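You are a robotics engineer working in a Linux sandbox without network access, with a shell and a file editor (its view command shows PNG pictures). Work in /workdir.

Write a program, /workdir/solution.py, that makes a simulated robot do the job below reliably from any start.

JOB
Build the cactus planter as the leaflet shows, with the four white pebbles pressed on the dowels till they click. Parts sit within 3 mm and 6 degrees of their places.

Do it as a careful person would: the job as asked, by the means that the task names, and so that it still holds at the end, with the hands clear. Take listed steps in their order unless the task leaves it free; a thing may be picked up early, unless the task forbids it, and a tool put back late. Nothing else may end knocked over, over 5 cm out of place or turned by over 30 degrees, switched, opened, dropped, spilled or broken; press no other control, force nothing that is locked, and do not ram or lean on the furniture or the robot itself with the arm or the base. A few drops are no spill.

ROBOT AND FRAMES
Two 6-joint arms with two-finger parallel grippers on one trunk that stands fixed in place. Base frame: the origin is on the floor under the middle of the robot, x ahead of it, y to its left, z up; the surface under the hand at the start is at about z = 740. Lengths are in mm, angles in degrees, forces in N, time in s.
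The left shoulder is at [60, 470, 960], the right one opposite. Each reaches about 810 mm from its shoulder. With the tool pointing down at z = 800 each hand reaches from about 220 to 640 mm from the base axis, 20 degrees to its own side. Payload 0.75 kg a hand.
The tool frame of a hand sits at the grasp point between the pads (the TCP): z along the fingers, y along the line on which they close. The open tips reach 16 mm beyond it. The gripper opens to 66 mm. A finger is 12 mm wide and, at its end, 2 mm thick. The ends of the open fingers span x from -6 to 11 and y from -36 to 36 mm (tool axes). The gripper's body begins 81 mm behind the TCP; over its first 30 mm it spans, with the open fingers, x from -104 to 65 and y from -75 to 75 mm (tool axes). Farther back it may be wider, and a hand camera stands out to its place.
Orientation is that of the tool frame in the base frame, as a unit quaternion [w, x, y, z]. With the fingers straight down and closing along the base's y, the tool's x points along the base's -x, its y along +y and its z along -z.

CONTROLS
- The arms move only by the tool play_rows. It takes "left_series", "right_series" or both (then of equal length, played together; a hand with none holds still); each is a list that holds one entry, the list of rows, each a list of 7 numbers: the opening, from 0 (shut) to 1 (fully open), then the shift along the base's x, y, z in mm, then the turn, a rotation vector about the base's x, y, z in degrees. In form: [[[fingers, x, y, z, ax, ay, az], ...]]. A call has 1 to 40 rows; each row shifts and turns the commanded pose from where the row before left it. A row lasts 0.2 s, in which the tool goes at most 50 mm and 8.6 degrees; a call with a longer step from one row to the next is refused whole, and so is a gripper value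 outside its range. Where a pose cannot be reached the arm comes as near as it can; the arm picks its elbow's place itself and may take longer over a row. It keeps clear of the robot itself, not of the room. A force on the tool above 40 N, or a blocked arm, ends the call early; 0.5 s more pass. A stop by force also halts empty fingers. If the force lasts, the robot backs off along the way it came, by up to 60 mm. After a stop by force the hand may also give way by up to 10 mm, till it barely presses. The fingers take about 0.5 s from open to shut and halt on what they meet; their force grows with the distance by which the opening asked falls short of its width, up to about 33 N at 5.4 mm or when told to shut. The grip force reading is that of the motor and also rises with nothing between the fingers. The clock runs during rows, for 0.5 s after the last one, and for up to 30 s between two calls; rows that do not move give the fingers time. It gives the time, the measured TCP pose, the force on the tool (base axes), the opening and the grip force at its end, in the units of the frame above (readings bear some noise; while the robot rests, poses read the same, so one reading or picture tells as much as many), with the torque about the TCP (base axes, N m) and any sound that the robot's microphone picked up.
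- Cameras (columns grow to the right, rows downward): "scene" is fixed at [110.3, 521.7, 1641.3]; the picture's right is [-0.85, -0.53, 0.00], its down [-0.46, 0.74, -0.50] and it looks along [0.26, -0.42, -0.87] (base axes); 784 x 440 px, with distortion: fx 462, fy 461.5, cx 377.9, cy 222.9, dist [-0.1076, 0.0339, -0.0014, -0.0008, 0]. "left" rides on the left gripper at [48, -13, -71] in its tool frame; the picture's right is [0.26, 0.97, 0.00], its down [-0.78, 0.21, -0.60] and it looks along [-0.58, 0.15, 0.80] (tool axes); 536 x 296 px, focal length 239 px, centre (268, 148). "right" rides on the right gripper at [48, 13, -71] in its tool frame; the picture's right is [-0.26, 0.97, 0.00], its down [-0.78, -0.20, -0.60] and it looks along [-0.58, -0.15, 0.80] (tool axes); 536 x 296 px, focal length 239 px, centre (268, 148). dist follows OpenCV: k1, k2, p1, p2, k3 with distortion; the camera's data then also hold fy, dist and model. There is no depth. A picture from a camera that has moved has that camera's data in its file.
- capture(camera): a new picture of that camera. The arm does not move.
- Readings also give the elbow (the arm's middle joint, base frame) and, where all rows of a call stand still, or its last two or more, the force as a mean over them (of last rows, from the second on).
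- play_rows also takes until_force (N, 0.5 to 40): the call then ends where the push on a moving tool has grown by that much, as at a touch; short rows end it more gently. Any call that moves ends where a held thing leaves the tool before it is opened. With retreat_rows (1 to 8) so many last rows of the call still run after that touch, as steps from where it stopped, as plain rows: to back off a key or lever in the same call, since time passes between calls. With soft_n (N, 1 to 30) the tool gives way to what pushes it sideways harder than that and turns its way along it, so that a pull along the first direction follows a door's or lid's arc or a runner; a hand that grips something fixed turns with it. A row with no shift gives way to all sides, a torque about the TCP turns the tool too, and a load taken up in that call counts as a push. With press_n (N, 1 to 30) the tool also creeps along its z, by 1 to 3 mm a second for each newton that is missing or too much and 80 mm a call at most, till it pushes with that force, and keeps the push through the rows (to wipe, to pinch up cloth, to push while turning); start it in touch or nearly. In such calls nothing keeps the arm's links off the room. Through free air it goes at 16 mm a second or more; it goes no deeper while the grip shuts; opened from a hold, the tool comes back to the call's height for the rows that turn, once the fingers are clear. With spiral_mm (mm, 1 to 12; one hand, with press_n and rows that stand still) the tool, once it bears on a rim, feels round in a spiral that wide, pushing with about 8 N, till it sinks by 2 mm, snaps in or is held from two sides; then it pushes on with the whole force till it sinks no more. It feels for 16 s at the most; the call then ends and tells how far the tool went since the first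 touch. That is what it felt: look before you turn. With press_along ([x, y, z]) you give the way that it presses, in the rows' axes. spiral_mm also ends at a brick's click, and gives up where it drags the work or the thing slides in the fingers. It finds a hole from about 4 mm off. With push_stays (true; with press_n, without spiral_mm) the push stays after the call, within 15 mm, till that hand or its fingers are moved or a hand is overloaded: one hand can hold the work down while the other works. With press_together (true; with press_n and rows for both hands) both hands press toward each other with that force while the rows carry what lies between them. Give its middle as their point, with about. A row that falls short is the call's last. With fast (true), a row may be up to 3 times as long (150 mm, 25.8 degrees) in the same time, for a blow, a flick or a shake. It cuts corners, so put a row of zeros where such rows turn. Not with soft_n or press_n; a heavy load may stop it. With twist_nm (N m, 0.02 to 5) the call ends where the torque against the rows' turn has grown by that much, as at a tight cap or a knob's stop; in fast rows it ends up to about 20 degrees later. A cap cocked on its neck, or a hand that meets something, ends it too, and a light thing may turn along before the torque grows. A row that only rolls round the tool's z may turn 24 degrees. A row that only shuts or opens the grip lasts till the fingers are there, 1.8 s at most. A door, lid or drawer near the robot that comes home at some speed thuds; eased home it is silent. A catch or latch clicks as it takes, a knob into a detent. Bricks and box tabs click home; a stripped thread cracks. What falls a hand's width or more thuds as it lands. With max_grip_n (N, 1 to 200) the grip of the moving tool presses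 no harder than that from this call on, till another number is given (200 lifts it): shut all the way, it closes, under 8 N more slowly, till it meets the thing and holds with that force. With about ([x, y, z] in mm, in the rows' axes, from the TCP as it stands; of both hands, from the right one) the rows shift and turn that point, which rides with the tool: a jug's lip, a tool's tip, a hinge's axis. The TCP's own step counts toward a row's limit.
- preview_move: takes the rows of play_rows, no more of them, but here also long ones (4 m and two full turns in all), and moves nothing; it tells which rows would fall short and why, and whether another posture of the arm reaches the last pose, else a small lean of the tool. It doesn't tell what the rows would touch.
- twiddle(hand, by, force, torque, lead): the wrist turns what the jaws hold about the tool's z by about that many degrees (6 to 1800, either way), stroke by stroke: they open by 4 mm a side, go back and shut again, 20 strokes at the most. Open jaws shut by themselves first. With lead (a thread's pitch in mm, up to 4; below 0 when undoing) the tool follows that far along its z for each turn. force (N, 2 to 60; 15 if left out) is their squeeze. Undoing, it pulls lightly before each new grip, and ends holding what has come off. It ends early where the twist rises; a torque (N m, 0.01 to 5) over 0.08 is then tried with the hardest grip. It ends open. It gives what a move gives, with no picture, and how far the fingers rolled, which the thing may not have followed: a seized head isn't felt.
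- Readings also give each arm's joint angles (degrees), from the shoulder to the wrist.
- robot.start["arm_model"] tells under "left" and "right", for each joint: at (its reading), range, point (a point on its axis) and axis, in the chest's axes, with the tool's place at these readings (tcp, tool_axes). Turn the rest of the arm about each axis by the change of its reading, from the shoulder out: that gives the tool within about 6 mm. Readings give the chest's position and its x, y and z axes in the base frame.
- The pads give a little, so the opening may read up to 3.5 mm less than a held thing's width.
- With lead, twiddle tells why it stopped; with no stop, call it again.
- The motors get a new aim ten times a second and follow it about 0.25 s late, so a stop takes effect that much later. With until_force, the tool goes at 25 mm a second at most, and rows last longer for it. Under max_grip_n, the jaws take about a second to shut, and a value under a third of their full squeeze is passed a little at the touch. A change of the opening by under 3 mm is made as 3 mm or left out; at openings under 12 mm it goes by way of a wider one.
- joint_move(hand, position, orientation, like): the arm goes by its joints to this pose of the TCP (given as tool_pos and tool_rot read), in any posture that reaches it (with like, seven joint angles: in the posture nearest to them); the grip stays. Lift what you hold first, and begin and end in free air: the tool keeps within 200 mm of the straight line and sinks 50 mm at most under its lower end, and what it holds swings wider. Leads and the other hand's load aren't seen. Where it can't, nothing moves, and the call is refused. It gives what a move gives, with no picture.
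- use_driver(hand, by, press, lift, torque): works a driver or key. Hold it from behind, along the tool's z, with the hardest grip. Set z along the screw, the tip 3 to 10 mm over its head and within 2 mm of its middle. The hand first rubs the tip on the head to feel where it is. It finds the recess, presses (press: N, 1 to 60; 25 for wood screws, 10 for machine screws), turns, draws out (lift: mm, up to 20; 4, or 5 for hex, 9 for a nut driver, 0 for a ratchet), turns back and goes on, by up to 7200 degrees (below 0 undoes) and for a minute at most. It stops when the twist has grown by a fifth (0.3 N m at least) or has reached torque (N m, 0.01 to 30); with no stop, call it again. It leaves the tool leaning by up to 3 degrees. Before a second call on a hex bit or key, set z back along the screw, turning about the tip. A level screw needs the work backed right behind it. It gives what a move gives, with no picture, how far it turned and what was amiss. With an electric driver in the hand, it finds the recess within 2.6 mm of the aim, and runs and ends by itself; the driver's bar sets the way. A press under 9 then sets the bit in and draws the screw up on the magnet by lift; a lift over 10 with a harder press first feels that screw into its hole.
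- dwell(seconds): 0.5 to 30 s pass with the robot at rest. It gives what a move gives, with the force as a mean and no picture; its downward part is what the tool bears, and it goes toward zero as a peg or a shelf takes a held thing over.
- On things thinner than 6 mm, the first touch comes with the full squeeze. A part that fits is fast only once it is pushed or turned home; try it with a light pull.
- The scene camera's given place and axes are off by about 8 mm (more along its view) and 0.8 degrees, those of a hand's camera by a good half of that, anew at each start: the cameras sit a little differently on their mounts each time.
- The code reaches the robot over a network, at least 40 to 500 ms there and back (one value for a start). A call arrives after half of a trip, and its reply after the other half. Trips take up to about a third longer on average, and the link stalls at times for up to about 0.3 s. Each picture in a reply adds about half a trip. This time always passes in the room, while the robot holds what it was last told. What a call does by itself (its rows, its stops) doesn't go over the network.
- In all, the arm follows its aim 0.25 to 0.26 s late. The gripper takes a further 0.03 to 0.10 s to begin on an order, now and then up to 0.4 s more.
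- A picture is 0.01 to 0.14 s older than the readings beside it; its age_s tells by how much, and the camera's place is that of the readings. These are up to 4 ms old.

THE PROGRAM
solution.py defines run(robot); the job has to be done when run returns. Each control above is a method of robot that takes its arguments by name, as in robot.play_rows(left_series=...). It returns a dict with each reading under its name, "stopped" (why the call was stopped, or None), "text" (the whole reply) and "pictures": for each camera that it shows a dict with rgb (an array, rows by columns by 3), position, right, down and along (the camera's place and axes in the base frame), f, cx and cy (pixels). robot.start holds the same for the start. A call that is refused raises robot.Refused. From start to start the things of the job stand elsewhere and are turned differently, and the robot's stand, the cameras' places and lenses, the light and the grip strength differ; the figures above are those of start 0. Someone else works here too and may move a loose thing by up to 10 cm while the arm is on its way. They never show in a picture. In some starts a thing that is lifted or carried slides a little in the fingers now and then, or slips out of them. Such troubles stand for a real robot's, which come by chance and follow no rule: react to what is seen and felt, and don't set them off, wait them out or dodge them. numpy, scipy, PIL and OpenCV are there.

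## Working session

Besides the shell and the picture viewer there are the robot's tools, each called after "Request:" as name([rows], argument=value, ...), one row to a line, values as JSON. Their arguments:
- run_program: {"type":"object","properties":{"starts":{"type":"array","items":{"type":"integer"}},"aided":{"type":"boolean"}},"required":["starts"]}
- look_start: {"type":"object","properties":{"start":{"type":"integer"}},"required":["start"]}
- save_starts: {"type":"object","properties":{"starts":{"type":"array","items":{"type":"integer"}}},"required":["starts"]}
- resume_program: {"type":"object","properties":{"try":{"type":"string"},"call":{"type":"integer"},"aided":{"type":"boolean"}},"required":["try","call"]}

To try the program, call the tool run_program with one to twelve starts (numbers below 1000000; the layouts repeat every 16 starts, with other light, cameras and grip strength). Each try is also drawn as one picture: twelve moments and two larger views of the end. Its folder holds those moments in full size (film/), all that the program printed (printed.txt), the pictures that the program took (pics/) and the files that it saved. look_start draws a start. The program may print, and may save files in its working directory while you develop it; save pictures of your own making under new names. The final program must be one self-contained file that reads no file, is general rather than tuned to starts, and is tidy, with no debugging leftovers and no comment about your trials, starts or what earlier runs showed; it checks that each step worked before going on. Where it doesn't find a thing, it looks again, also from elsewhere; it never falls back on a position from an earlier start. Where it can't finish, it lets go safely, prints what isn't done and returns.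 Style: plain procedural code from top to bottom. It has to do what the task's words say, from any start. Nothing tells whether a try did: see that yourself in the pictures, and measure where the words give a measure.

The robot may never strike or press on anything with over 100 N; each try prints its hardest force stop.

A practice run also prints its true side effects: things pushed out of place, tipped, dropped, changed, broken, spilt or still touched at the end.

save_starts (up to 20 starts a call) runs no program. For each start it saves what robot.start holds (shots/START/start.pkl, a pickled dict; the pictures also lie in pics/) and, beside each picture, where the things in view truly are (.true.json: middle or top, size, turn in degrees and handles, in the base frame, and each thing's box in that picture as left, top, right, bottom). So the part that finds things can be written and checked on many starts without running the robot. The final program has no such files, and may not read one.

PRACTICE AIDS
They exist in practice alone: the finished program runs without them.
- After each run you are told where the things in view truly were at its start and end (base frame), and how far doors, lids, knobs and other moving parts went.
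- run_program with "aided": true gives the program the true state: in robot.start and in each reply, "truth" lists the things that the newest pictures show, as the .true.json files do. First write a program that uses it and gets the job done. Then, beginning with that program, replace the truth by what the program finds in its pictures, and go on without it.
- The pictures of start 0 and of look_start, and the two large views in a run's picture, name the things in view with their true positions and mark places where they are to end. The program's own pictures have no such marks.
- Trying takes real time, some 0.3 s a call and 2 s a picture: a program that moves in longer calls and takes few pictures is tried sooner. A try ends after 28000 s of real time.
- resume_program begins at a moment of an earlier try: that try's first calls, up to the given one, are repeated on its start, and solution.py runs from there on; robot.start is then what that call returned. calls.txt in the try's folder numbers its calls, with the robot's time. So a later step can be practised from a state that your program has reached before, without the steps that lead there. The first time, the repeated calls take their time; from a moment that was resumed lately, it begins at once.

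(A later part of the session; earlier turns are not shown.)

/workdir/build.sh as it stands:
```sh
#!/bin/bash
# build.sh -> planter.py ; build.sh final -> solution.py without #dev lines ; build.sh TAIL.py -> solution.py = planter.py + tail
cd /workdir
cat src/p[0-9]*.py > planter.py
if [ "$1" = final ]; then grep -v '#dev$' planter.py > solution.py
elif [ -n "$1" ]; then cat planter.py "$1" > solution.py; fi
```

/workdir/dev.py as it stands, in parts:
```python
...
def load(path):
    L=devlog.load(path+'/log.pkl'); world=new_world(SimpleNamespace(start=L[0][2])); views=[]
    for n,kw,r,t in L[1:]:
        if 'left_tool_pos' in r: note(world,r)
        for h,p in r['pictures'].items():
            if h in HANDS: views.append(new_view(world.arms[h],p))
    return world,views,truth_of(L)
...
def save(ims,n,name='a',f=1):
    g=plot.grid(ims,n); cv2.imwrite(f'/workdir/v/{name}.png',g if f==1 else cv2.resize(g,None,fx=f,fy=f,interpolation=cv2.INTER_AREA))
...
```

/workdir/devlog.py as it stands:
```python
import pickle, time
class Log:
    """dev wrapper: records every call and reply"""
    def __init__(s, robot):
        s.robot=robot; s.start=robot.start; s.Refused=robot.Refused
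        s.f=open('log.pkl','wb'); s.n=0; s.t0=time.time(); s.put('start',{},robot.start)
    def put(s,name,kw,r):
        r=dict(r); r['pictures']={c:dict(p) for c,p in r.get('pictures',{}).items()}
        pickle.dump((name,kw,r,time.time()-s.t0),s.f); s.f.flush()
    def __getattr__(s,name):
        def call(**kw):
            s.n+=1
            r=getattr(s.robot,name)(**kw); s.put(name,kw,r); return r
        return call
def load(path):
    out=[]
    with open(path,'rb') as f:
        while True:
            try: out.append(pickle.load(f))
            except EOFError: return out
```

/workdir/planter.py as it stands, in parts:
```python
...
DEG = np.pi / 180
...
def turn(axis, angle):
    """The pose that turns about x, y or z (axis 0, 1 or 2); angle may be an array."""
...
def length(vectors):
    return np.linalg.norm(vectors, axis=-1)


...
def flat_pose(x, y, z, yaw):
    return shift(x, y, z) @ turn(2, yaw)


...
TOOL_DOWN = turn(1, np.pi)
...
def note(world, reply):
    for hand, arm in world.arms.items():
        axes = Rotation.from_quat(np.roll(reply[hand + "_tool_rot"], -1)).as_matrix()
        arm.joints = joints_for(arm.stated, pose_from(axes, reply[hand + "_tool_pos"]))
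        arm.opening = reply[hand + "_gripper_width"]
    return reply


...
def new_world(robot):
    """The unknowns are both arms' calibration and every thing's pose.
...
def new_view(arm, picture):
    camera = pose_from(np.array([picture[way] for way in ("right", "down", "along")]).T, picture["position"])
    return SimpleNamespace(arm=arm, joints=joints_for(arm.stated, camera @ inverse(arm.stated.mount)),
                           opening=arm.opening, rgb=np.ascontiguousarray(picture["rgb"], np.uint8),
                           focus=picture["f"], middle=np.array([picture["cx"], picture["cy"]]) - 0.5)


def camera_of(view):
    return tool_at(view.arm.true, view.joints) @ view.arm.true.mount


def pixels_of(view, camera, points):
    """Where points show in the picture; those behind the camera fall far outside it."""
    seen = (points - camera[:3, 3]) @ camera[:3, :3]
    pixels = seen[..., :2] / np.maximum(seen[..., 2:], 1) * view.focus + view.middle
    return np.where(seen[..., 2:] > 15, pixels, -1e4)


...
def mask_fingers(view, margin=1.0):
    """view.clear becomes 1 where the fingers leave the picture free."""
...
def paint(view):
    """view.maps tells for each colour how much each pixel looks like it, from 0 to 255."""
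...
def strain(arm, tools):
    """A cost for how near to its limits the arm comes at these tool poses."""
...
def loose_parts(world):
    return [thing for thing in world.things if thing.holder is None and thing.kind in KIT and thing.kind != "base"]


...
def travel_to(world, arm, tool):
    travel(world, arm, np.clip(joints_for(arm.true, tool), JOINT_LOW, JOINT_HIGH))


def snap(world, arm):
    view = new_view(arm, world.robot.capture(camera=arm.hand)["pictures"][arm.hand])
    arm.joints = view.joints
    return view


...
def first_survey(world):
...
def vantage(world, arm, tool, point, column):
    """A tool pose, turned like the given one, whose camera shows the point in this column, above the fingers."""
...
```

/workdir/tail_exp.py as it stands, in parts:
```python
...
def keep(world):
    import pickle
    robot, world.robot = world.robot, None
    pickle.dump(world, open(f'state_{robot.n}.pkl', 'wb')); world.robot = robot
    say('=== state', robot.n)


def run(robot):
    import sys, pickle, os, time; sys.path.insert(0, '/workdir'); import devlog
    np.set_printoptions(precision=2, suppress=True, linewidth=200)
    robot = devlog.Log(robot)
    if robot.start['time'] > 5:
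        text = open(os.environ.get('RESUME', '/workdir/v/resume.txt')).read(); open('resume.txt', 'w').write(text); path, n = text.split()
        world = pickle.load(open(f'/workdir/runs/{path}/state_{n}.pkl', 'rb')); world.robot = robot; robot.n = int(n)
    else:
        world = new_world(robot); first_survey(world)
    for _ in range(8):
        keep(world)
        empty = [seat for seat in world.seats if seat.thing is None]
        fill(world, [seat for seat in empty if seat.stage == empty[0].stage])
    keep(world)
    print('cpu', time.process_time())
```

```bash
cd /workdir && python - <<'E'
s=open('tail_exp.py').read()
s=s.replace("""    else:
        world = new_world(robot); first_survey(world)
""","""        for t in loose_parts(world):
            if t.kind == 'pebble': t.pose = flat_pose(*t.pose[:3, 3], 0)
    else:
        world = new_world(robot); first_survey(world); keep(world)
        truths = [t for t in robot.start['truth'] if 'pebble' in t['name'] or 'bed' in t['name']]
        for t in sorted(truths, key=lambda t: t['centre'][1]):
            c = np.array(t['centre']); arm = world.arms['right' if c[1] < 60 else 'left']; arm.order = 66
            out = c[:2] - arm.true.shoulder[:2, 3]; yaw = np.arctan2(out[1], out[0])
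            for spin in (-90, 0, 90):
                tools = np.array([vantage(world, arm, turn(2, yaw + spin * DEG) @ turn(1, a * DEG) @ turn(0, b * DEG) @ TOOL_DOWN, c, 0) for a in (-30, -15, 0, 15, 30) for b in (-25, 0, 25)])
                cost = strain(arm, tools) + np.array([(a / 30) ** 2 + (b / 25) ** 2 for a in (-30, -15, 0, 15, 30) for b in (-25, 0, 25)])
                if np.isfinite(cost.min()): travel_to(world, arm, tools[cost.argmin()]); snap(world, arm)
        return
""")
open('tail_exp.py','w').write(s)
E
./build.sh tail_exp.py
```

```text
(no output)
```

Request:
resume_program(try="016_start46", call=316, aided=true)

```text
start 46: the program ran to its end; ended at 1179 s after 386 calls; force stops 0; side effects: none; picture: runs/019_start46/film.png
truly, at the start (base frame, mm): planter base middle [415.0, -73.0, 774.0], turned 171.0 degrees; long slat middle [410.0, 111.0, 754.0], turned 0.0 degrees; long slat middle [410.0, 163.0, 754.0], turned 0.0 degrees; long slat middle [410.0, 267.0, 754.0], turned 0.0 degrees; long slat middle [359.0, 317.0, 754.0], turned 179.0 degrees; short slat middle [343.0, 29.0, 746.0], turned -175.0 degrees; short slat middle [371.0, 397.0, 746.0], turned 177.0 degrees; gravel bed middle [410.0, -329.0, 774.0], turned -95.0 degrees; round pebble cactus middle [335.0, -198.0, 765.0], turned 142.0 degrees; tall pebble cactus middle [566.0, -46.0, 775.0], turned 132.0 degrees; flat pebble cactus middle [521.0, -457.0, 771.0], turned -180.0 degrees; pebble finial middle [423.0, -522.0, 750.0], turned 93.0 degrees; pebble finial middle [326.0, -387.0, 758.0], turned 84.0 degrees; pebble finial middle [270.0, -142.0, 750.0], turned -15.0 degrees; pebble finial middle [332.0, -253.0, 758.0], turned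 -21.0 degrees; slat board middle [410.0, 215.0, 744.0], turned -90.0 degrees
truly, at the end (base frame, mm): planter base middle [416.0, -78.0, 774.0], turned 169.0 degrees; long slat middle [408.0, -116.0, 764.0], turned -11.0 degrees; long slat middle [424.0, -41.0, 764.0], turned 169.0 degrees; long slat middle [407.0, -176.0, 746.0], turned -179.0 degrees; long slat middle [423.0, -40.0, 785.0], turned -11.0 degrees; short slat middle [528.0, -85.0, 746.0], turned -103.0 degrees; short slat middle [334.0, -62.0, 777.0], turned -101.0 degrees; gravel bed middle [424.0, -79.0, 784.0], turned -10.0 degrees; round pebble cactus middle [471.0, -87.0, 819.0], turned -156.0 degrees; tall pebble cactus middle [587.0, -72.0, 750.0], turned 21.0 degrees; flat pebble cactus middle [378.0, -71.0, 825.0], turned 172.0 degrees; pebble finial middle [339.0, -20.0, 812.0], turned -8.0 degrees; pebble finial middle [326.0, -100.0, 809.0], turned -10.0 degrees; pebble finial middle [519.0, -11.0, 750.0], turned -127.0 degrees; pebble finial middle [503.0, -101.0, 768.0], turned 141.0 degrees; cactus board middle [413.0, -330.0, 753.0], turned -95.0 degrees
cpu 23.284972871
```

```bash
cd /workdir && grep -v -e lower -e 'align ' runs/019_start46/dev.txt | cut -c1-240
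```

```text
=== state 316
take pebble right cost 0.15
  fit 319 pebble [145.14   0.75] [-0.   -0.    0.43 -0.16 -0.59 -0.  ]
  fit 321 pebble [156.73   0.75] [-0.   -0.    0.13 -0.01 -0.05 -0.  ]
 grip 23.4 of 23.4 tilt 0.0 joints [ -8.76  27.22 116.1    2.03  36.18 -21.64]
  fit 325 pebble [120.38   0.71] [ 0.04 -0.12  0.06  0.67 -0.34  0.26]
  fit 327 pebble [115.13   0.92] [-0.08  0.34 -0.    0.62  0.31  0.11]
  slid 0.55
  fit 331 pebble [126.17   0.91] [ 0.05 -0.27 -0.02 -0.96 -0.45  1.75]
  slid 0.43
  fit 331 base [500.97   0.95] [ 0.01 -0.02 -0.11  0.65  0.1   0.11]
  fit 334 pebble [132.22   0.9 ] [-0.28  1.02 -0.03 -1.09 -0.51  1.85]
  slid 0.52
aligned [-0.35 -0.29 -1.88] ([340.0, -21.0, 819.0], 20.0, 0, [([415.0, -72.0], 171.0)]) [ 57.12  42.56  69.58   1.29  67.26 114.01]
 entry gap 3.05 ([336.0, -18.0, 812.0], 14.0, 32, [([415.0, -72.0], 171.0)])
PRESS 25 591.9 None [ 0.5 -1.8 -4.3] [-6.7 -0.6 10.7] [-3.32  0.43 10.52] []
  miss [ 2.44 -1.28  1.18] ([337.0, -19.0, 815.0], -4.0, 31, [([416.0, -73.0], 172.0)])
 seat gap -0.18 ([337.0, -19.0, 816.0], -4.0, 31, [([416.0, -73.0], 172.0)])
  fit 351 pebble [133.47   0.31] [ 0.   -0.   -0.   -1.11 -0.03 -0.06]
  fit 351 base [194.82   0.93] [ 0.01  0.01  0.36 -1.12  0.22 -0.03]
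 end ([336.0, -19.0, 812.0], -4.0, 37, [([416.0, -73.0], 172.0)])
=== state 352
take pebble right cost 0.62
  fit 354 pebble [148.95   0.77] [-0.   -0.   -0.71  0.29  0.07 -0.  ]
  fit 356 pebble [172.86   0.84] [-0.    0.    0.36 -0.13 -0.08 -0.  ]
 grip 22.0 of 23.6 tilt 21.0 joints [ 66.24  33.76 105.96 -23.62  50.85 132.66]
  fit 360 pebble [115.64   0.7 ] [ 0.05  0.06  0.    0.38 -0.18  0.31]
  fit 362 pebble [121.85   0.82] [ 3.03  3.09  0.01 -1.53  1.23  1.44]
  slid 0.67
  fit 366 pebble [121.69   0.89] [ 0.66  0.65 -0.01  0.06  0.12 -0.21]
  slid 0.18
  fit 366 base [151.23   0.71] [-0.   -0.01 -1.04 -0.09 -0.93  0.02]
  fit 369 pebble [121.49   0.9 ] [ 0.09  0.15 -0.03  0.15 -0.03 -0.34]
  slid 0.16
aligned [ 0.78 -0.12 -3.37] ([505.0, -47.0, 819.0], 91.0, 5, [([416.0, -73.0], 172.0)]) [ 39.56  46.47  65.76  16.96  45.39 -31.68]
 entry gap 7.22 ([507.0, -45.0, 817.0], 89.0, 5, [([416.0, -73.0], 172.0)])
PRESS 25 647.2 stopped in row 2 (right hand): it sank and bears again, or is held from two sides; the commanded pose is now the measured one [  5.5  19.9 -59.7] [ 5.9  4.6 -0.7] [-0.19  2.72 11.84] []
  miss [ -5.99 -21.34  47.52] ([514.0, -20.0, 767.0], -132.0, 133, [([414.0, -77.0], 170.0)])
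 seat gap -46.52 ([514.0, -20.0, 768.0], -132.0, 133, [([414.0, -77.0], 170.0)])
  fit 385 pebble [265.61   0.07] [ 0.   -0.    0.    0.18  0.05  0.  ]
  fit 385 base [0. 0.] [-0.    0.    0.23  0.44 -0.35  0.01]
 end ([519.0, -11.0, 750.0], -127.0, 180, [([414.0, -77.0], 170.0)])
=== state 386
take pebble right cost 0.2
  fit 388 pebble [143.58   0.8 ] [ 0.    0.   -0.46  0.46  0.14  0.  ]
  fit 390 pebble [148.94   0.82] [ 0.    0.   -0.03 -0.08  0.17  0.  ]
 grip 23.4 of 23.4 tilt -7.0 joints [ 39.45  26.74 115.19  -1.8   43.86 -14.32]
  fit 394 pebble [115.52   0.9 ] [ 0.03 -0.02 -0.02  0.52  0.58  0.19]
  fit 396 pebble [115.17   0.9 ] [ 1.27 -0.69 -0.03 -0.03  0.06  0.08]
  slid 0.07
  fit 400 pebble [109.3    0.82] [ 3.34 -1.89 -0.    0.02 -0.1  -0.37]
  slid 0.23
  fit 400 base [197.65   0.39] [-0.   -0.01 -0.38  1.14  2.89  0.02]
  fit 403 pebble [110.07   0.9 ] [ 3.08 -1.74 -0.02 -0.04 -0.01  0.38]
  slid 0.14
aligned [ 0.16 -0.19 -3.44] ([491.0, -124.0, 820.0], -180.0, 1, [([414.0, -77.0], 170.0)]) [ 36.08  43.75  67.51   6.89  63.74 136.41]
 entry gap 3.91 ([491.0, -120.0, 814.0], -179.0, 27, [([414.0, -77.0], 170.0)])
PRESS 25 699.5 stopped in row 2 (right hand): it sank and bears again, or is held from two sides; the commanded pose is now the measured one [  0.9   2.4 -34.2] [0.5 0.7 4.1] [-3.51 -1.16 12.89] []
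  miss [-2.02 -7.65 26.15] ([492.0, -116.0, 784.0], 170.0, 93, [([415.0, -79.0], 168.0)])
 seat gap -25.15 ([493.0, -116.0, 784.0], 170.0, 93, [([415.0, -79.0], 168.0)])
  fit 417 pebble [0. 0.] [ 0. -0.  0.  0.  0.  0.]
  fit 417 base [149.9    0.66] [ 0.   -0.01 -0.32 -1.11  2.48 -0.04]
 end ([494.0, -101.0, 768.0], 144.0, 180, [([415.0, -79.0], 168.0)])
=== state 418
take pebble right cost 0.8
  fit 420 pebble [142.35   0.75] [-0.   -0.    0.53  0.41  0.02 -0.  ]
  fit 422 pebble [143.42   0.71] [-0.   -0.01 -0.14  0.02  0.03  0.  ]
 grip 23.1 of 23.4 tilt -14.0 joints [ 16.13  22.57 125.01   2.2   46.16   3.09]
  fit 426 pebble [120.12   0.74] [ 0.01 -0.02  0.02  0.54 -0.7   0.18]
  fit 428 pebble [110.24   0.88] [ 1.35 -5.17 -0.01  0.42  0.26 -0.08]
  slid 0.42
  fit 432 pebble [116.88   0.94] [ 1.83 -7.02 -0.03 -0.38 -0.06  0.95]
  slid 0.34
  fit 432 base [213.1    0.92] [-0.01 -0.02 -0.93 -0.04  1.24  0.01]
  fit 435 pebble [121.14   0.91] [ 0.92 -3.36  0.02 -0.77 -0.42  1.63]
  slid 0.59
aligned [ 0.03 -0.02 -4.66] ([327.0, -99.0, 821.0], 9.0, 1, [([415.0, -79.0], 168.0)]) [47.06 28.39 96.5  18.57 52.99 95.74]
 entry gap 4.44 ([325.0, -96.0, 815.0], 5.0, 20, [([415.0, -79.0], 168.0)])
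PRESS 25 749.8 stopped in row 2 (right hand): it sank and bears again, or is held from two sides; the commanded pose is now the measured one [ -0.4  -1.1 -20.1] [ 1.1 -0.6  5. ] [-3.6  -2.16 13.35] []
  miss [ 2.73 -2.34 13.6 ] ([326.0, -99.0, 809.0], -8.0, 6, [([415.0, -79.0], 168.0)])
 seat gap -12.6 ([326.0, -99.0, 809.0], -8.0, 6, [([415.0, -79.0], 168.0)])
  fit 448 pebble [0. 0.] [ 0. -0. -0. -0. -0.  0.]
  fit 448 base [99.08  0.73] [-0.01  0.    0.05  0.22 -0.45  0.07]
 end ([325.0, -100.0, 809.0], -10.0, 0, [([415.0, -79.0], 168.0)])
=== state 449
take bed right cost 0.09
  fit 451 bed [520.74   0.97] [-0.01  0.04 -0.14  0.16 -0.29  0.05]
  fit 453 bed [589.84   1.  ] [-0.01  0.05 -0.03  0.11 -0.    0.02]
 grip 49.7 of 50.0 tilt 0.0 joints [ 20.71  21.54 113.7    1.79  44.97 119.09]
  fit 458 bed [597.38   1.  ] [-0.38  0.21  0.1  -0.04 -0.04 -0.23]
  fit 460 bed [603.77   1.  ] [-0.1   0.33  0.1  -0.22  0.14 -0.4 ]
  slid 0.11
  fit 464 bed [603.62   0.94] [ 0.32 -0.05  0.07 -0.05  0.18 -0.21]
  slid 0.11
  fit 464 base [48.14  1.  ] [-0.   -0.   -0.44 -0.15  1.16  0.05]
  fit 467 bed [595.63   1.  ] [ 0.04 -0.1  -0.04 -0.09 -0.   -0.17]
  slid 0.1
aligned [ 0.3   0.86 -3.15] ([415.0, -79.0, 825.0], -11.0, 1, [([415.0, -79.0], 168.0)]) [47.05 41.86 65.25  1.28 73.35 61.27]
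 entry gap -1.16 ([414.0, -79.0, 814.0], -11.0, 1, [([415.0, -79.0], 168.0)])
 seat gap 14.76 ([418.0, -77.0, 797.0], -11.0, 1, [([415.0, -79.0], 168.0)])
  fit 488 bed [599.6    0.96] [ 0.66  0.71 -0.07 -0.38  0.26 -0.04]
  slid 0.37
  fit 488 base [134.     0.98] [-0.   -0.01 -0.01 -0.19 -0.68 -0.01]
  fit 491 bed [599.61   1.  ] [-0.05  0.88 -0.09 -0.48 -0.02 -0.03]
  slid 0.46
aligned [ 0.16 -0.05  0.08] ([416.0, -77.0, 822.0], -11.0, 0, [([415.0, -79.0], 168.0)]) [46.97 42.36 64.96  1.61 73.09 60.97]
 entry gap -2.48 ([417.0, -78.0, 813.0], -11.0, 1, [([415.0, -79.0], 168.0)])
 seat gap 14.29 ([418.0, -76.0, 797.0], -11.0, 1, [([415.0, -79.0], 169.0)])
  fit 512 bed [600.88   0.97] [ 0.5   0.91 -0.07 -0.45  0.23  0.13]
  slid 0.53
  fit 512 base [48.23  1.  ] [ 0.   -0.01  0.12 -0.02 -0.35  0.02]
  fit 515 bed [600.8   1. ] [-0.1   1.05 -0.1  -0.56 -0.04  0.14]
  slid 0.61
aligned [-0.19 -0.35 -3.46] ([416.0, -77.0, 825.0], -11.0, 1, [([415.0, -79.0], 169.0)]) [47.18 42.28 64.44  1.37 73.81 61.16]
 entry gap -2.44 ([416.0, -78.0, 813.0], -11.0, 1, [([415.0, -79.0], 169.0)])
 seat gap 14.48 ([418.0, -76.0, 797.0], -11.0, 1, [([416.0, -78.0], 169.0)])
  fit 533 bed [394.01   0.98] [-0.    0.02 -0.37 -0.24  0.09  0.04]
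  fit 533 base [0. 0.] [ 0.    0.   -0.1  -0.47  1.64  0.02]
 end ([415.0, -79.0, 784.0], -12.0, 0, [([416.0, -79.0], 169.0)])
=== state 534
take flat cactus right cost 0.4
  fit 536 flat cactus [192.64   0.76] [-0.    0.01  0.35  0.1  -0.11  0.  ]
  fit 538 flat cactus [255.3   0.8] [-0.   -0.   -0.11  0.02  0.24 -0.  ]
 grip 16.4 of 18.0 tilt 14.0 joints [  1.48  29.98 104.44   0.06  31.29   6.51]
  fit 542 flat cactus [175.27   0.7 ] [-0.49 -0.22  0.2  -0.09  0.1  -0.07]
  fit 544 flat cactus [177.29   0.6 ] [-0.32 -1.04 -0.01 -0.07  0.21  0.4 ]
  slid 0.3
  fit 548 flat cactus [178.53   0.73] [-0.23  0.82  0.02 -0.43  0.25  0.2 ]
  slid 0.34
  fit 548 base [182.66   0.82] [-0.   -0.01 -0.48 -0.62  0.1   0.  ]
  fit 551 flat cactus [200.08   0.7 ] [-0.2   0.22  0.01 -3.59 -0.03 -2.36]
  slid 3.16
aligned [ 0.46  0.34 -2.13] ([372.0, -70.0, 842.0], 170.0, 1, [([416.0, -79.0], 169.0)]) [ 55.93  33.64  80.67 -13.6   61.07  77.56]
 entry gap 8.35 ([374.0, -67.0, 841.0], 170.0, 0, [([416.0, -78.0], 169.0)])
PRESS 6 933.1 None [-0.7  0.4 -0.1] [4.7 5.3 6.3] [0.1  0.23 7.66] []
  miss [ -1.75  -3.55 -17.44] ([373.0, -66.0, 841.0], 169.0, 1, [([416.0, -78.0], 169.0)])
 seat gap 18.41 ([374.0, -65.0, 841.0], 170.0, 1, [([416.0, -78.0], 169.0)])
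  fit 568 flat cactus [219.58   0.93] [ 0.25 -0.64  0.02 -4.81  0.35 -2.13]
  slid 3.55
  fit 568 base [149.03   0.71] [ 0.02 -0.01 -0.08 -0.27 -0.99  0.07]
  fit 571 flat cactus [226.     0.88] [ 0.1   0.87 -0.01  0.19 -0.09 -0.5 ]
  slid 0.15
aligned [-0.53 -0.38 -4.21] ([374.0, -69.0, 843.0], 171.0, 1, [([416.0, -78.0], 169.0)]) [ 54.79  33.8   79.34 -11.98  61.71  75.5 ]
 entry gap 8.87 ([376.0, -68.0, 841.0], 171.0, 2, [([416.0, -78.0], 169.0)])
PRESS 6 973.4 stopped in row 2 (right hand): it sank and bears again, or is held from two sides; the commanded pose is now the measured one [  0.2  -3.8 -13.7] [0.1 0.8 0.7] [-0.1  -0.64  7.31] []
  miss [-3.88  1.88 -4.45] ([375.0, -72.0, 829.0], 172.0, 10, [([416.0, -78.0], 169.0)])
 seat gap 4.22 ([375.0, -69.0, 827.0], 172.0, 9, [([416.0, -78.0], 169.0)])
  fit 589 flat cactus [245.53   0.84] [ 0.33  5.49  0.09 -1.84  0.36  3.1 ]
  slid 1.5
  fit 589 base [179.89   0.67] [ 0.01 -0.    0.06 -0.52  0.01  0.03]
  fit 592 flat cactus [239.74   0.89] [-0.09 -0.66  0.1  -0.88  0.36  0.85]
  slid 0.23
aligned [ 0.29 -0.24 -6.49] ([375.0, -71.0, 843.0], 171.0, 3, [([416.0, -78.0], 169.0)]) [ 56.65  32.93  81.84 -18.39  59.44  80.71]
 entry gap 0.01 ([374.0, -71.0, 831.0], 171.0, 3, [([416.0, -78.0], 169.0)])
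 seat gap 4.88 ([377.0, -68.0, 826.0], 172.0, 3, [([416.0, -78.0], 169.0)])
  fit 605 flat cactus [135.46   0.78] [-0.02  0.02 -0.04  0.33  0.42  0.01]
  fit 605 base [0. 0.] [ 0.01 -0.01  1.14 -2.48  0.08  0.03]
 end ([374.0, -71.0, 825.0], 172.0, 0, [([416.0, -78.0], 169.0)])
=== state 606
take round cactus right cost 0.48
  fit 608 round cactus [224.91   0.73] [ 0.01 -0.03  4.06  0.83  0.31  0.03]
  fit 610 round cactus [279.09   0.8 ] [-0.01 -0.02  0.94 -0.15 -0.22  0.02]
 grip 26.9 of 29.13 tilt 14.0 joints [ 50.97  26.87 112.13 -19.03  43.26 109.6 ]
  fit 614 round cactus [258.49   0.72] [-0.16 -0.36 -0.11  0.57 -0.09  0.13]
  fit 616 round cactus [261.96   0.85] [-0.31  0.14  0.01  2.    0.32  1.82]
  slid 0.55
  fit 620 round cactus [262.31   0.83] [ 0.34 -1.41 -0.04  1.34  0.24  0.84]
  slid 0.63
  fit 620 base [139.47   0.62] [ 0.01 -0.01 -0.37  0.26 -0.29  0.02]
  fit 623 round cactus [270.92   0.81] [-0.59  0.59  0.05  0.64  0.06  0.65]
  slid 0.17
aligned [ 0.24 -0.28 -4.16] ([468.0, -87.0, 837.0], -157.0, 1, [([416.0, -78.0], 169.0)]) [45.14 38.98 72.64 -7.26 55.08 32.49]
 entry gap 9.13 ([470.0, -86.0, 835.0], -157.0, 1, [([416.0, -78.0], 169.0)])
PRESS 6 1061.5 None [-0.5 -0.8 -0.5] [-2.3 -4.   5.9] [-0.03  0.04  7.61] []
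  miss [ -1.22  -0.95 -17.81] ([470.0, -86.0, 835.0], -157.0, 2, [([416.0, -78.0], 169.0)])
 seat gap 18.44 ([472.0, -84.0, 835.0], -157.0, 1, [([416.0, -78.0], 169.0)])
  fit 641 round cactus [261.68   0.85] [ 1.19 -2.05 -0.03  0.04 -0.23  0.24]
  slid 0.44
  fit 641 base [130.36   0.83] [ 0.01 -0.   -0.23 -0.42  0.17  0.01]
  fit 644 round cactus [258.43   0.87] [ 0.51 -0.78 -0.06  0.29 -0.23  0.76]
  slid 0.4
aligned [ 0.37  0.61 -2.11] ([468.0, -88.0, 836.0], -156.0, 1, [([416.0, -78.0], 169.0)]) [45.05 38.8  73.42 -7.42 54.24 32.9 ]
 entry gap 8.56 ([471.0, -86.0, 835.0], -157.0, 1, [([416.0, -78.0], 169.0)])
PRESS 6 1105.1 stopped in row 2 (right hand): it sank and bears again, or is held from two sides; the commanded pose is now the measured one [ -2.4  -6.3 -16.2] [-0.5 -0.4  2.1] [-0.11  0.15  7.09] []
  miss [ 0.55  3.92 -1.47] ([468.0, -92.0, 820.0], -155.0, 0, [([416.0, -78.0], 169.0)])
 seat gap 2.35 ([470.0, -87.0, 820.0], -155.0, 1, [([416.0, -78.0], 169.0)])
  fit 664 flat cactus [0. 0.] [-0. -0.  0.  0.  0.  0.]
  fit 664 base [0. 0.] [ 0.01 -0.01  0.16 -2.74 -0.26  0.01]
 end ([470.0, -87.0, 819.0], -155.0, 0, [([416.0, -78.0], 169.0)])
=== state 665
take tall cactus left cost 11.46
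  fit 668 tall cactus [291.65   0.71] [ 0.01 -0.    3.2  -1.92  1.15 -0.06]
take tall cactus right cost 7.7
  fit 671 tall cactus [226.63   0.62] [ 0.02 -0.01  3.91  1.72 -0.73 -0.01]
  fit 673 tall cactus [157.09   0.81] [-0.    0.01  0.17 -0.26  0.57  0.03]
 grip 21.0 of 23.22 tilt 35.0 joints [ 31.52  66.08  38.52  34.42  57.37 -64.78]
  fit 678 tall cactus [264.38   0.54] [-0.12  0.51 -0.18  0.14 -0.15 -0.45]
STOPPED stopped in row 5 (right hand): the held thing left the tool; the commanded pose is now the measured one
  fit 681 tall cactus [193.39   0.  ] [ 0. -0.  0.  0. -0.  0.]
  slid 0.0
  fit 685 tall cactus [184.56   0.27] [-1.04 -0.3  -0.01 -1.23  1.6   0.48]
  slid 1.08
  fit 685 base [31.82  0.07] [ 0.02 -0.01  0.45 -0.48  1.03 -0.01]
  fit 688 tall cactus [191.94   0.36] [-2.94 -1.58 -0.06 -0.08  0.13  0.94]
  slid 0.42
aligned [ 0.38  0.26 -3.45] ([377.0, -72.0, 825.0], 172.0, 0, [([416.0, -78.0], 169.0)]) [ 34.31  36.24  82.6   42.76  57.72 -94.24]
 entry gap -2.63 ([377.0, -72.0, 825.0], 172.0, 0, [([416.0, -78.0], 169.0)])
 seat gap 0.26 ([377.0, -72.0, 825.0], 172.0, 0, [([416.0, -78.0], 169.0)])
  fit 701 flat cactus [229.58   0.71] [-0.02 -0.02  0.05  0.33 -0.09  0.06]
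  fit 701 base [0. 0.] [ 0.01  0.    0.43 -1.08 -0.35  0.09]
 end ([378.0, -71.0, 825.0], 172.0, 0, [([416.0, -78.0], 169.0)])
=== state 702
```

Request:
run_program(starts=[48,53,54,58,59,51], aided=true)

```text
start 48: the program ran to its end; ended at 289 s after 111 calls; force stops 0; side effects: none; picture: runs/020_start48/film.png
truly, at the start (base frame, mm): planter base middle [510.0, 32.0, 774.0], turned 54.0 degrees; long slat middle [346.0, 194.0, 754.0], turned -1.0 degrees; long slat middle [393.0, 260.0, 754.0], turned 11.0 degrees; long slat middle [374.0, 362.0, 754.0], turned 11.0 degrees; long slat middle [364.0, 413.0, 754.0], turned 11.0 degrees; short slat middle [269.0, -35.0, 746.0], turned 116.0 degrees; short slat middle [529.0, 291.0, 751.0], turned 125.0 degrees; gravel bed middle [407.0, -225.0, 774.0], turned -90.0 degrees; round pebble cactus middle [481.0, -391.0, 765.0], turned -102.0 degrees; tall pebble cactus middle [304.0, -15.0, 752.0], turned 93.0 degrees; flat pebble cactus middle [255.0, -254.0, 771.0], turned -4.0 degrees; pebble finial middle [343.0, 95.0, 750.0], turned -80.0 degrees; pebble finial middle [541.0, -375.0, 750.0], turned -136.0 degrees; pebble finial middle [318.0, -321.0, 758.0], turned -172.0 degrees; pebble finial middle [466.0, -447.0, 750.0], turned 147.0 degrees; slat board middle [383.0, 311.0, 744.0], turned -79.0 degrees
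truly, at the end (base frame, mm): planter base middle [510.0, 32.0, 774.0], turned 54.0 degrees; long slat middle [346.0, 194.0, 754.0], turned -1.0 degrees; long slat middle [393.0, 260.0, 754.0], turned 11.0 degrees; long slat middle [374.0, 362.0, 754.0], turned 11.0 degrees; long slat middle [364.0, 413.0, 754.0], turned 11.0 degrees; short slat middle [269.0, -35.0, 746.0], turned 116.0 degrees; short slat middle [529.0, 291.0, 751.0], turned 125.0 degrees; gravel bed middle [407.0, -225.0, 774.0], turned -90.0 degrees; round pebble cactus middle [481.0, -391.0, 765.0], turned -102.0 degrees; tall pebble cactus middle [304.0, -15.0, 752.0], turned 93.0 degrees; flat pebble cactus middle [255.0, -254.0, 771.0], turned -4.0 degrees; pebble finial middle [343.0, 95.0, 750.0], turned -80.0 degrees; pebble finial middle [541.0, -375.0, 750.0], turned -136.0 degrees; pebble finial middle [386.0, -315.0, 758.0], turned -172.0 degrees; pebble finial middle [466.0, -447.0, 750.0], turned 147.0 degrees; slat board middle [383.0, 311.0, 744.0], turned -79.0 degrees

start 53: the program ran to its end; ended at 265 s after 110 calls; force stops 0; side effects: none; picture: runs/020_start53/film.png
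truly, at the start (base frame, mm): planter base middle [577.0, -27.0, 774.0], turned -94.0 degrees; long slat middle [406.0, 79.0, 752.0], turned 124.0 degrees; long slat middle [463.0, 212.0, 754.0], turned 4.0 degrees; long slat middle [455.0, 316.0, 754.0], turned 4.0 degrees; long slat middle [451.0, 368.0, 754.0], turned 4.0 degrees; short slat middle [468.0, 471.0, 746.0], turned 135.0 degrees; short slat middle [548.0, 129.0, 753.0], turned -143.0 degrees; gravel bed middle [457.0, -275.0, 774.0], turned -90.0 degrees; round pebble cactus middle [384.0, -193.0, 766.0], turned 27.0 degrees; tall pebble cactus middle [352.0, -71.0, 775.0], turned -173.0 degrees; flat pebble cactus middle [586.0, -357.0, 771.0], turned 163.0 degrees; pebble finial middle [363.0, -482.0, 750.0], turned 179.0 degrees; pebble finial middle [623.0, -430.0, 750.0], turned 19.0 degrees; pebble finial middle [438.0, -460.0, 750.0], turned 111.0 degrees; pebble finial middle [430.0, -48.0, 750.0], turned 117.0 degrees; cactus board middle [460.0, -275.0, 753.0], turned -90.0 degrees
truly, at the end (base frame, mm): planter base middle [577.0, -27.0, 774.0], turned -94.0 degrees; long slat middle [406.0, 79.0, 752.0], turned 124.0 degrees; long slat middle [463.0, 212.0, 754.0], turned 4.0 degrees; long slat middle [455.0, 316.0, 754.0], turned 4.0 degrees; long slat middle [451.0, 368.0, 754.0], turned 4.0 degrees; short slat middle [468.0, 471.0, 746.0], turned 135.0 degrees; short slat middle [548.0, 129.0, 753.0], turned -143.0 degrees; gravel bed middle [457.0, -275.0, 774.0], turned -90.0 degrees; round pebble cactus middle [384.0, -193.0, 766.0], turned 27.0 degrees; tall pebble cactus middle [352.0, -71.0, 775.0], turned -173.0 degrees; flat pebble cactus middle [586.0, -357.0,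 771.0], turned 163.0 degrees; pebble finial middle [363.0, -482.0, 750.0], turned 179.0 degrees; pebble finial middle [623.0, -430.0, 750.0], turned 19.0 degrees; pebble finial middle [438.0, -460.0, 750.0], turned 111.0 degrees; pebble finial middle [430.0, -48.0, 750.0], turned 117.0 degrees; cactus board middle [460.0, -275.0, 753.0], turned -90.0 degrees

start 54: the program ran to its end; ended at 269 s after 110 calls; force stops 0; side effects: none; picture: runs/020_start54/film.png
truly, at the start (base frame, mm): planter base middle [572.0, 7.0, 774.0], turned 30.0 degrees; long slat middle [379.0, 67.0, 751.0], turned -58.0 degrees; long slat middle [448.0, 210.0, 754.0], turned 1.0 degrees; long slat middle [446.0, 314.0, 754.0], turned 1.0 degrees; long slat middle [446.0, 366.0, 754.0], turned 1.0 degrees; short slat middle [319.0, 306.0, 753.0], turned 75.0 degrees; short slat middle [667.0, 195.0, 746.0], turned -52.0 degrees; gravel bed middle [457.0, -275.0, 774.0], turned -90.0 degrees; round pebble cactus middle [591.0, -204.0, 765.0], turned -164.0 degrees; tall pebble cactus middle [293.0, -242.0, 775.0], turned -49.0 degrees; flat pebble cactus middle [574.0, -117.0, 771.0], turned -156.0 degrees; pebble finial middle [344.0, -232.0, 751.0], turned 129.0 degrees; pebble finial middle [426.0, -64.0, 750.0], turned -166.0 degrees; pebble finial middle [320.0, -160.0, 750.0], turned 18.0 degrees; pebble finial middle [308.0, -84.0, 750.0], turned -102.0 degrees; slat board middle [447.0, 262.0, 744.0], turned -89.0 degrees
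truly, at the end (base frame, mm): planter base middle [572.0, 7.0, 774.0], turned 30.0 degrees; long slat middle [379.0, 67.0, 751.0], turned -58.0 degrees; long slat middle [448.0, 210.0, 754.0], turned 1.0 degrees; long slat middle [446.0, 314.0, 754.0], turned 1.0 degrees; long slat middle [446.0, 366.0, 754.0], turned 1.0 degrees; short slat middle [319.0, 306.0, 753.0], turned 75.0 degrees; short slat middle [667.0, 195.0, 746.0], turned -52.0 degrees; gravel bed middle [457.0, -275.0, 774.0], turned -90.0 degrees; round pebble cactus middle [591.0, -204.0, 765.0], turned -164.0 degrees; tall pebble cactus middle [293.0, -242.0, 775.0], turned -49.0 degrees; flat pebble cactus middle [574.0, -117.0, 771.0], turned -156.0 degrees; pebble finial middle [344.0, -232.0, 751.0], turned 129.0 degrees; pebble finial middle [426.0, -64.0, 750.0], turned -166.0 degrees; pebble finial middle [320.0, -160.0, 750.0], turned 18.0 degrees; pebble finial middle [308.0, -84.0, 750.0], turned -102.0 degrees; cactus board middle [460.0, -275.0, 753.0], turned -90.0 degrees

start 58: the program ran to its end; ended at 276 s after 110 calls; force stops 0; side effects: none; picture: runs/020_start58/film.png
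truly, at the start (base frame, mm): planter base middle [522.0, -24.0, 774.0], turned -91.0 degrees; long slat middle [469.0, 135.0, 754.0], turned 0.0 degrees; long slat middle [463.0, 223.0, 754.0], turned 173.0 degrees; long slat middle [471.0, 291.0, 754.0], turned 0.0 degrees; long slat middle [439.0, 357.0, 754.0], turned -167.0 degrees; short slat middle [394.0, 67.0, 746.0], turned 167.0 degrees; short slat middle [638.0, 109.0, 746.0], turned 83.0 degrees; gravel bed middle [483.0, -282.0, 774.0], turned -95.0 degrees; round pebble cactus middle [566.0, -435.0, 765.0], turned 179.0 degrees; tall pebble cactus middle [330.0, -342.0, 775.0], turned 16.0 degrees; flat pebble cactus middle [300.0, -258.0, 771.0], turned 36.0 degrees; pebble finial middle [628.0, -70.0, 750.0], turned 140.0 degrees; pebble finial middle [342.0, -72.0, 750.0], turned -11.0 degrees; pebble finial middle [534.0, -147.0, 751.0], turned 9.0 degrees; pebble finial middle [435.0, -11.0, 750.0], turned 178.0 degrees; slat board middle [470.0, 239.0, 744.0], turned -90.0 degrees
truly, at the end (base frame, mm): planter base middle [522.0, -24.0, 774.0], turned -91.0 degrees; long slat middle [469.0, 135.0, 754.0], turned 0.0 degrees; long slat middle [463.0, 223.0, 754.0], turned 173.0 degrees; long slat middle [471.0, 291.0, 754.0], turned 0.0 degrees; long slat middle [439.0, 357.0, 754.0], turned -167.0 degrees; short slat middle [394.0, 67.0, 746.0], turned 167.0 degrees; short slat middle [638.0, 109.0, 746.0], turned 83.0 degrees; gravel bed middle [483.0, -282.0, 774.0], turned -95.0 degrees; round pebble cactus middle [566.0, -435.0, 765.0], turned 179.0 degrees; tall pebble cactus middle [330.0, -342.0, 775.0], turned 16.0 degrees; flat pebble cactus middle [300.0, -258.0, 771.0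], turned 36.0 degrees; pebble finial middle [685.0, 8.0, 750.0], turned 146.0 degrees; pebble finial middle [342.0, -72.0, 750.0], turned -11.0 degrees; pebble finial middle [534.0, -147.0, 751.0], turned 9.0 degrees; pebble finial middle [435.0, -11.0, 750.0], turned 178.0 degrees; cactus board middle [486.0, -282.0, 753.0], turned -95.0 degrees

start 59: the program ran to its end; ended at 263 s after 110 calls; force stops 0; side effects: none; picture: runs/020_start59/film.png
truly, at the start (base frame, mm): planter base middle [562.0, -104.0, 774.0], turned 0.0 degrees; long slat middle [447.0, 68.0, 754.0], turned -2.0 degrees; long slat middle [448.0, 120.0, 754.0], turned -2.0 degrees; long slat middle [452.0, 224.0, 754.0], turned -2.0 degrees; long slat middle [454.0, 276.0, 754.0], turned -2.0 degrees; short slat middle [654.0, 82.0, 746.0], turned 114.0 degrees; short slat middle [425.0, -163.0, 746.0], turned -98.0 degrees; gravel bed middle [462.0, -316.0, 774.0], turned -94.0 degrees; round pebble cactus middle [383.0, -538.0, 765.0], turned 4.0 degrees; tall pebble cactus middle [418.0, -12.0, 775.0], turned 97.0 degrees; flat pebble cactus middle [292.0, -346.0, 771.0], turned 175.0 degrees; pebble finial middle [606.0, -295.0, 750.0], turned 60.0 degrees; pebble finial middle [351.0, -30.0, 750.0], turned -143.0 degrees; pebble finial middle [296.0, -402.0, 750.0], turned -176.0 degrees; pebble finial middle [626.0, -518.0, 750.0], turned -69.0 degrees; slat board middle [450.0, 172.0, 744.0], turned -92.0 degrees
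truly, at the end (base frame, mm): planter base middle [562.0, -104.0, 774.0], turned 0.0 degrees; long slat middle [447.0, 68.0, 754.0], turned -2.0 degrees; long slat middle [448.0, 120.0, 754.0], turned -2.0 degrees; long slat middle [452.0, 224.0, 754.0], turned -2.0 degrees; long slat middle [454.0, 276.0, 754.0], turned -2.0 degrees; short slat middle [654.0, 82.0, 746.0], turned 114.0 degrees; short slat middle [425.0, -163.0, 746.0], turned -98.0 degrees; gravel bed middle [462.0, -316.0, 774.0], turned -94.0 degrees; round pebble cactus middle [383.0, -538.0, 765.0], turned 4.0 degrees; tall pebble cactus middle [418.0, -12.0, 775.0], turned 97.0 degrees; flat pebble cactus middle [292.0, -346.0, 771.0], turned 175.0 degrees; pebble finial middle [606.0, -295.0, 750.0], turned 60.0 degrees; pebble finial middle [351.0, -30.0, 750.0], turned -143.0 degrees; pebble finial middle [296.0, -402.0, 750.0], turned -176.0 degrees; pebble finial middle [626.0, -518.0, 750.0], turned -69.0 degrees; slat board middle [450.0, 172.0, 744.0], turned -92.0 degrees

start 51: the program ran to its end; ended at 271 s after 111 calls; force stops 0; side effects: none; picture: runs/020_start51/film.png
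truly, at the start (base frame, mm): planter base middle [553.0, 133.0, 774.0], turned 166.0 degrees; long slat middle [460.0, 261.0, 754.0], turned 0.0 degrees; long slat middle [460.0, 313.0, 754.0], turned 0.0 degrees; long slat middle [460.0, 417.0, 754.0], turned 0.0 degrees; long slat middle [460.0, 469.0, 754.0], turned 0.0 degrees; short slat middle [396.0, 365.0, 754.0], turned 0.0 degrees; short slat middle [308.0, 280.0, 746.0], turned 88.0 degrees; gravel bed middle [479.0, -144.0, 774.0], turned -85.0 degrees; round pebble cactus middle [372.0, -231.0, 765.0], turned -140.0 degrees; tall pebble cactus middle [588.0, -312.0, 775.0], turned -55.0 degrees; flat pebble cactus middle [581.0, -10.0, 771.0], turned -79.0 degrees; pebble finial middle [374.0, 126.0, 750.0], turned -24.0 degrees; pebble finial middle [499.0, 25.0, 750.0], turned 33.0 degrees; pebble finial middle [347.0, 193.0, 750.0], turned -152.0 degrees; pebble finial middle [319.0, -8.0, 750.0], turned -165.0 degrees; slat board middle [460.0, 365.0, 744.0], turned -90.0 degrees
truly, at the end (base frame, mm): planter base middle [553.0, 133.0, 774.0], turned 166.0 degrees; long slat middle [460.0, 261.0, 754.0], turned 0.0 degrees; long slat middle [460.0, 313.0, 754.0], turned 0.0 degrees; long slat middle [460.0, 417.0, 754.0], turned 0.0 degrees; long slat middle [460.0, 469.0, 754.0], turned 0.0 degrees; short slat middle [396.0, 365.0, 754.0], turned 0.0 degrees; short slat middle [308.0, 280.0, 746.0], turned 88.0 degrees; gravel bed middle [479.0, -144.0, 774.0], turned -85.0 degrees; tall pebble cactus middle [588.0, -312.0, 775.0], turned -55.0 degrees; flat pebble cactus middle [581.0, -10.0, 771.0], turned -79.0 degrees; pebble finial middle [374.0, 126.0, 750.0], turned -24.0 degrees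; pebble finial middle [499.0, 25.0, 750.0], turned 33.0 degrees; pebble finial middle [347.0, 193.0, 750.0], turned -152.0 degrees; slat board middle [460.0, 365.0, 744.0], turned -90.0 degrees; cactus board middle [482.0, -144.0, 753.0], turned -85.0 degrees
```

```bash
cd /workdir && awk '/fit 334/,/PRESS/' runs/019_start46/dev.txt | cut -c1-150; awk '/fit 467/,/fit 488/' runs/019_start46/dev.txt | cut -c1-150;  awk '/fit 435/,/PRESS/' runs/019_start46/dev.txt | cut -c1-150
```

```text
  fit 334 pebble [132.22   0.9 ] [-0.28  1.02 -0.03 -1.09 -0.51  1.85]
  slid 0.52
  align [ 0.02  0.45 -0.38] [-1.95  0.12 -7.55]
  align [-0.24  0.09 -0.07] [ 0.6  -0.91 -4.31]
  align [-0.04 -0.01  0.03] [ 0.63 -0.66 -0.49]
  align [0.27 0.08 0.01] [0.49 1.32 3.92]
  align [ 0.57 -0.08  0.02] [1.12 2.13 3.61]
  align [-0.04  0.24  0.17] [-0.35 -0.29  3.12]
aligned [-0.35 -0.29 -1.88] ([340.0, -21.0, 819.0], 20.0, 0, [([415.0, -72.0], 171.0)]) [ 57.12  42.56  69.58   1.29  67.26 114.01]
  lower [0.06 0.19 0.17] [-0.53 -0.76 -6.97] lag 3.14
  lower [0.01 0.08 0.16] [ 0.12 -1.28 -5.36] lag 6.72
  lower [-0.2   0.19 -0.  ] [ 1.52 -3.25 -3.05] lag 8.62
 entry gap 3.05 ([336.0, -18.0, 812.0], 14.0, 32, [([415.0, -72.0], 171.0)])
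PRESS 25 591.9 None [ 0.5 -1.8 -4.3] [-6.7 -0.6 10.7] [-3.32  0.43 10.52] []
  fit 467 bed [595.63   1.  ] [ 0.04 -0.1  -0.04 -0.09 -0.   -0.17]
  slid 0.1
  align [ 0.21 -0.08  0.15] [-1.14  0.28 -5.2 ]
  align [ 0.58 -0.61  0.3 ] [1.94 1.34 0.43]
  align [-0.06 -0.19  0.29] [-0.43 -1.52  0.59]
  align [ 0.61 -0.38 -0.06] [0.72 1.37 0.63]
  align [ 0.08  0.02 -0.07] [-1.14 -1.27  0.98]
  align [ 0.48 -0.48  0.05] [1.12 0.85 1.05]
  align [-0.04  0.04  0.04] [-0.95 -1.59  1.19]
  align [ 0.51 -0.26 -0.07] [0.3  0.86 1.85]
aligned [ 0.3   0.86 -3.15] ([415.0, -79.0, 825.0], -11.0, 1, [([415.0, -79.0], 168.0)]) [47.05 41.86 65.25  1.28 73.35 61.27]
  lower [ 0.19  0.01 -0.08] [-0.83 -0.57 -8.32] lag 3.25
  lower [ 0.89 -0.88  0.02] [1.72 1.43 1.16] lag 0
 entry gap -1.16 ([414.0, -79.0, 814.0], -11.0, 1, [([415.0, -79.0], 168.0)])
  lower [ 0.81 -0.53 -0.  ] [ -0.7    0.11 -22.9 ] lag 0
  lower [ 0.91 -0.67 -0.02] [ -0.65  -0.42 -15.18] lag 0.42
  lower [ 0.78 -0.77  0.1 ] [ -1.84  -1.14 -14.76] lag 11.8
 seat gap 14.76 ([418.0, -77.0, 797.0], -11.0, 1, [([415.0, -79.0], 168.0)])
  fit 488 bed [599.6    0.96] [ 0.66  0.71 -0.07 -0.38  0.26 -0.04]
  fit 435 pebble [121.14   0.91] [ 0.92 -3.36  0.02 -0.77 -0.42  1.63]
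  slid 0.59
  align [-0.04 -0.15 -0.09] [-0.   -1.8  -6.75]
  align [ 0.45 -0.05 -0.14] [ 0.03 -0.02  0.34]
aligned [ 0.03 -0.02 -4.66] ([327.0, -99.0, 821.0], 9.0, 1, [([415.0, -79.0], 168.0)]) [47.06 28.39 96.5  18.57 52.99 95.74]
  lower [ 0.69 -0.32 -0.19] [ 0.33 -0.34 -7.25] lag 0
  lower [ 0.49 -0.47 -0.19] [ 0.   -0.51 -7.05] lag 5.71
  lower [ 0.28 -0.38 -0.02] [ 0.61 -2.22 -4.44] lag 7.79
 entry gap 4.44 ([325.0, -96.0, 815.0], 5.0, 20, [([415.0, -79.0], 168.0)])
PRESS 25 749.8 stopped in row 2 (right hand): it sank and bears again, or is held from two sides; the commanded pose is now the measured one [ -0.4  -
```

```bash
cd /workdir && cat > closeups.py <<'E'
from dev import *
def closeups(run):
    """world after survey, and list of (truth, [views])"""
    w=pickle.load(open(glob.glob(f'runs/{run}/state_*.pkl')[0],'rb')); L=devlog.load(f'runs/{run}/log.pkl'); out={}
    for n,kw,r,t in L[62:]:
        if 'left_tool_pos' in r: note(w,r)
        for h,p in r['pictures'].items():
            v=new_view(w.arms[h],p); mask_fingers(v); paint(v); cam=camera_of(v)
            ts=[t for t in r['truth'] if 'pebble' in t['name'] or 'bed' in t['name']]
            t=min(ts,key=lambda t:length(pixels_of(v,cam,np.array(t['centre']))-[268,76]))
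            out.setdefault((t['name'],tuple(t['centre'])),(t,[]))[1].append(v)
    return w,list(out.values())
def crop(v,c,half=34,z=4,gamma=1):
    p=pixels_of(v,camera_of(v),np.array(c,float))
    im=cv2.getRectSubPix(v.rgb[...,::-1].copy(),(2*half,2*half),tuple(p.astype(float)))
    return cv2.resize((255*(im/255.)**gamma).astype(np.uint8),None,fx=z,fy=z,interpolation=cv2.INTER_CUBIC)
if __name__=='__main__':
    ims=[]
    for s in (58,59,54,48):
        w,C=closeups(f'020_start{s}')
        for t,vs in C:
            if t['name']=='pebble finial' and (t['tilt']>3 or len(ims)%6<3):
                print(s,t)
                for v in (vs+vs+vs)[:3]: ims.append(crop(v,t['centre'],32,4))
    save(ims[:30],6)
E
python closeups.py
```

```text
58 {'name': 'pebble finial', 'centre': [534.0, -147.0, 751.0], 'size': [25.0, 23.0, 20.0], 'yaw': 9.0, 'tilt': 90, 'foot_top_z': [738.0, 764.0]}
59 {'name': 'pebble finial', 'centre': [296.0, -402.0, 750.0], 'size': [25.0, 23.0, 20.0], 'yaw': -176.0, 'tilt': 180, 'foot_top_z': [740.0, 760.0]}
59 {'name': 'pebble finial', 'centre': [606.0, -295.0, 750.0], 'size': [25.0, 23.0, 20.0], 'yaw': 60.0, 'tilt': 0, 'foot_top_z': [740.0, 760.0]}
54 {'name': 'pebble finial', 'centre': [344.0, -232.0, 751.0], 'size': [25.0, 23.0, 20.0], 'yaw': 129.0, 'tilt': 9, 'foot_top_z': [739.0, 763.0]}
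54 {'name': 'pebble finial', 'centre': [320.0, -160.0, 750.0], 'size': [25.0, 23.0, 20.0], 'yaw': 18.0, 'tilt': 0, 'foot_top_z': [740.0, 760.0]}
```

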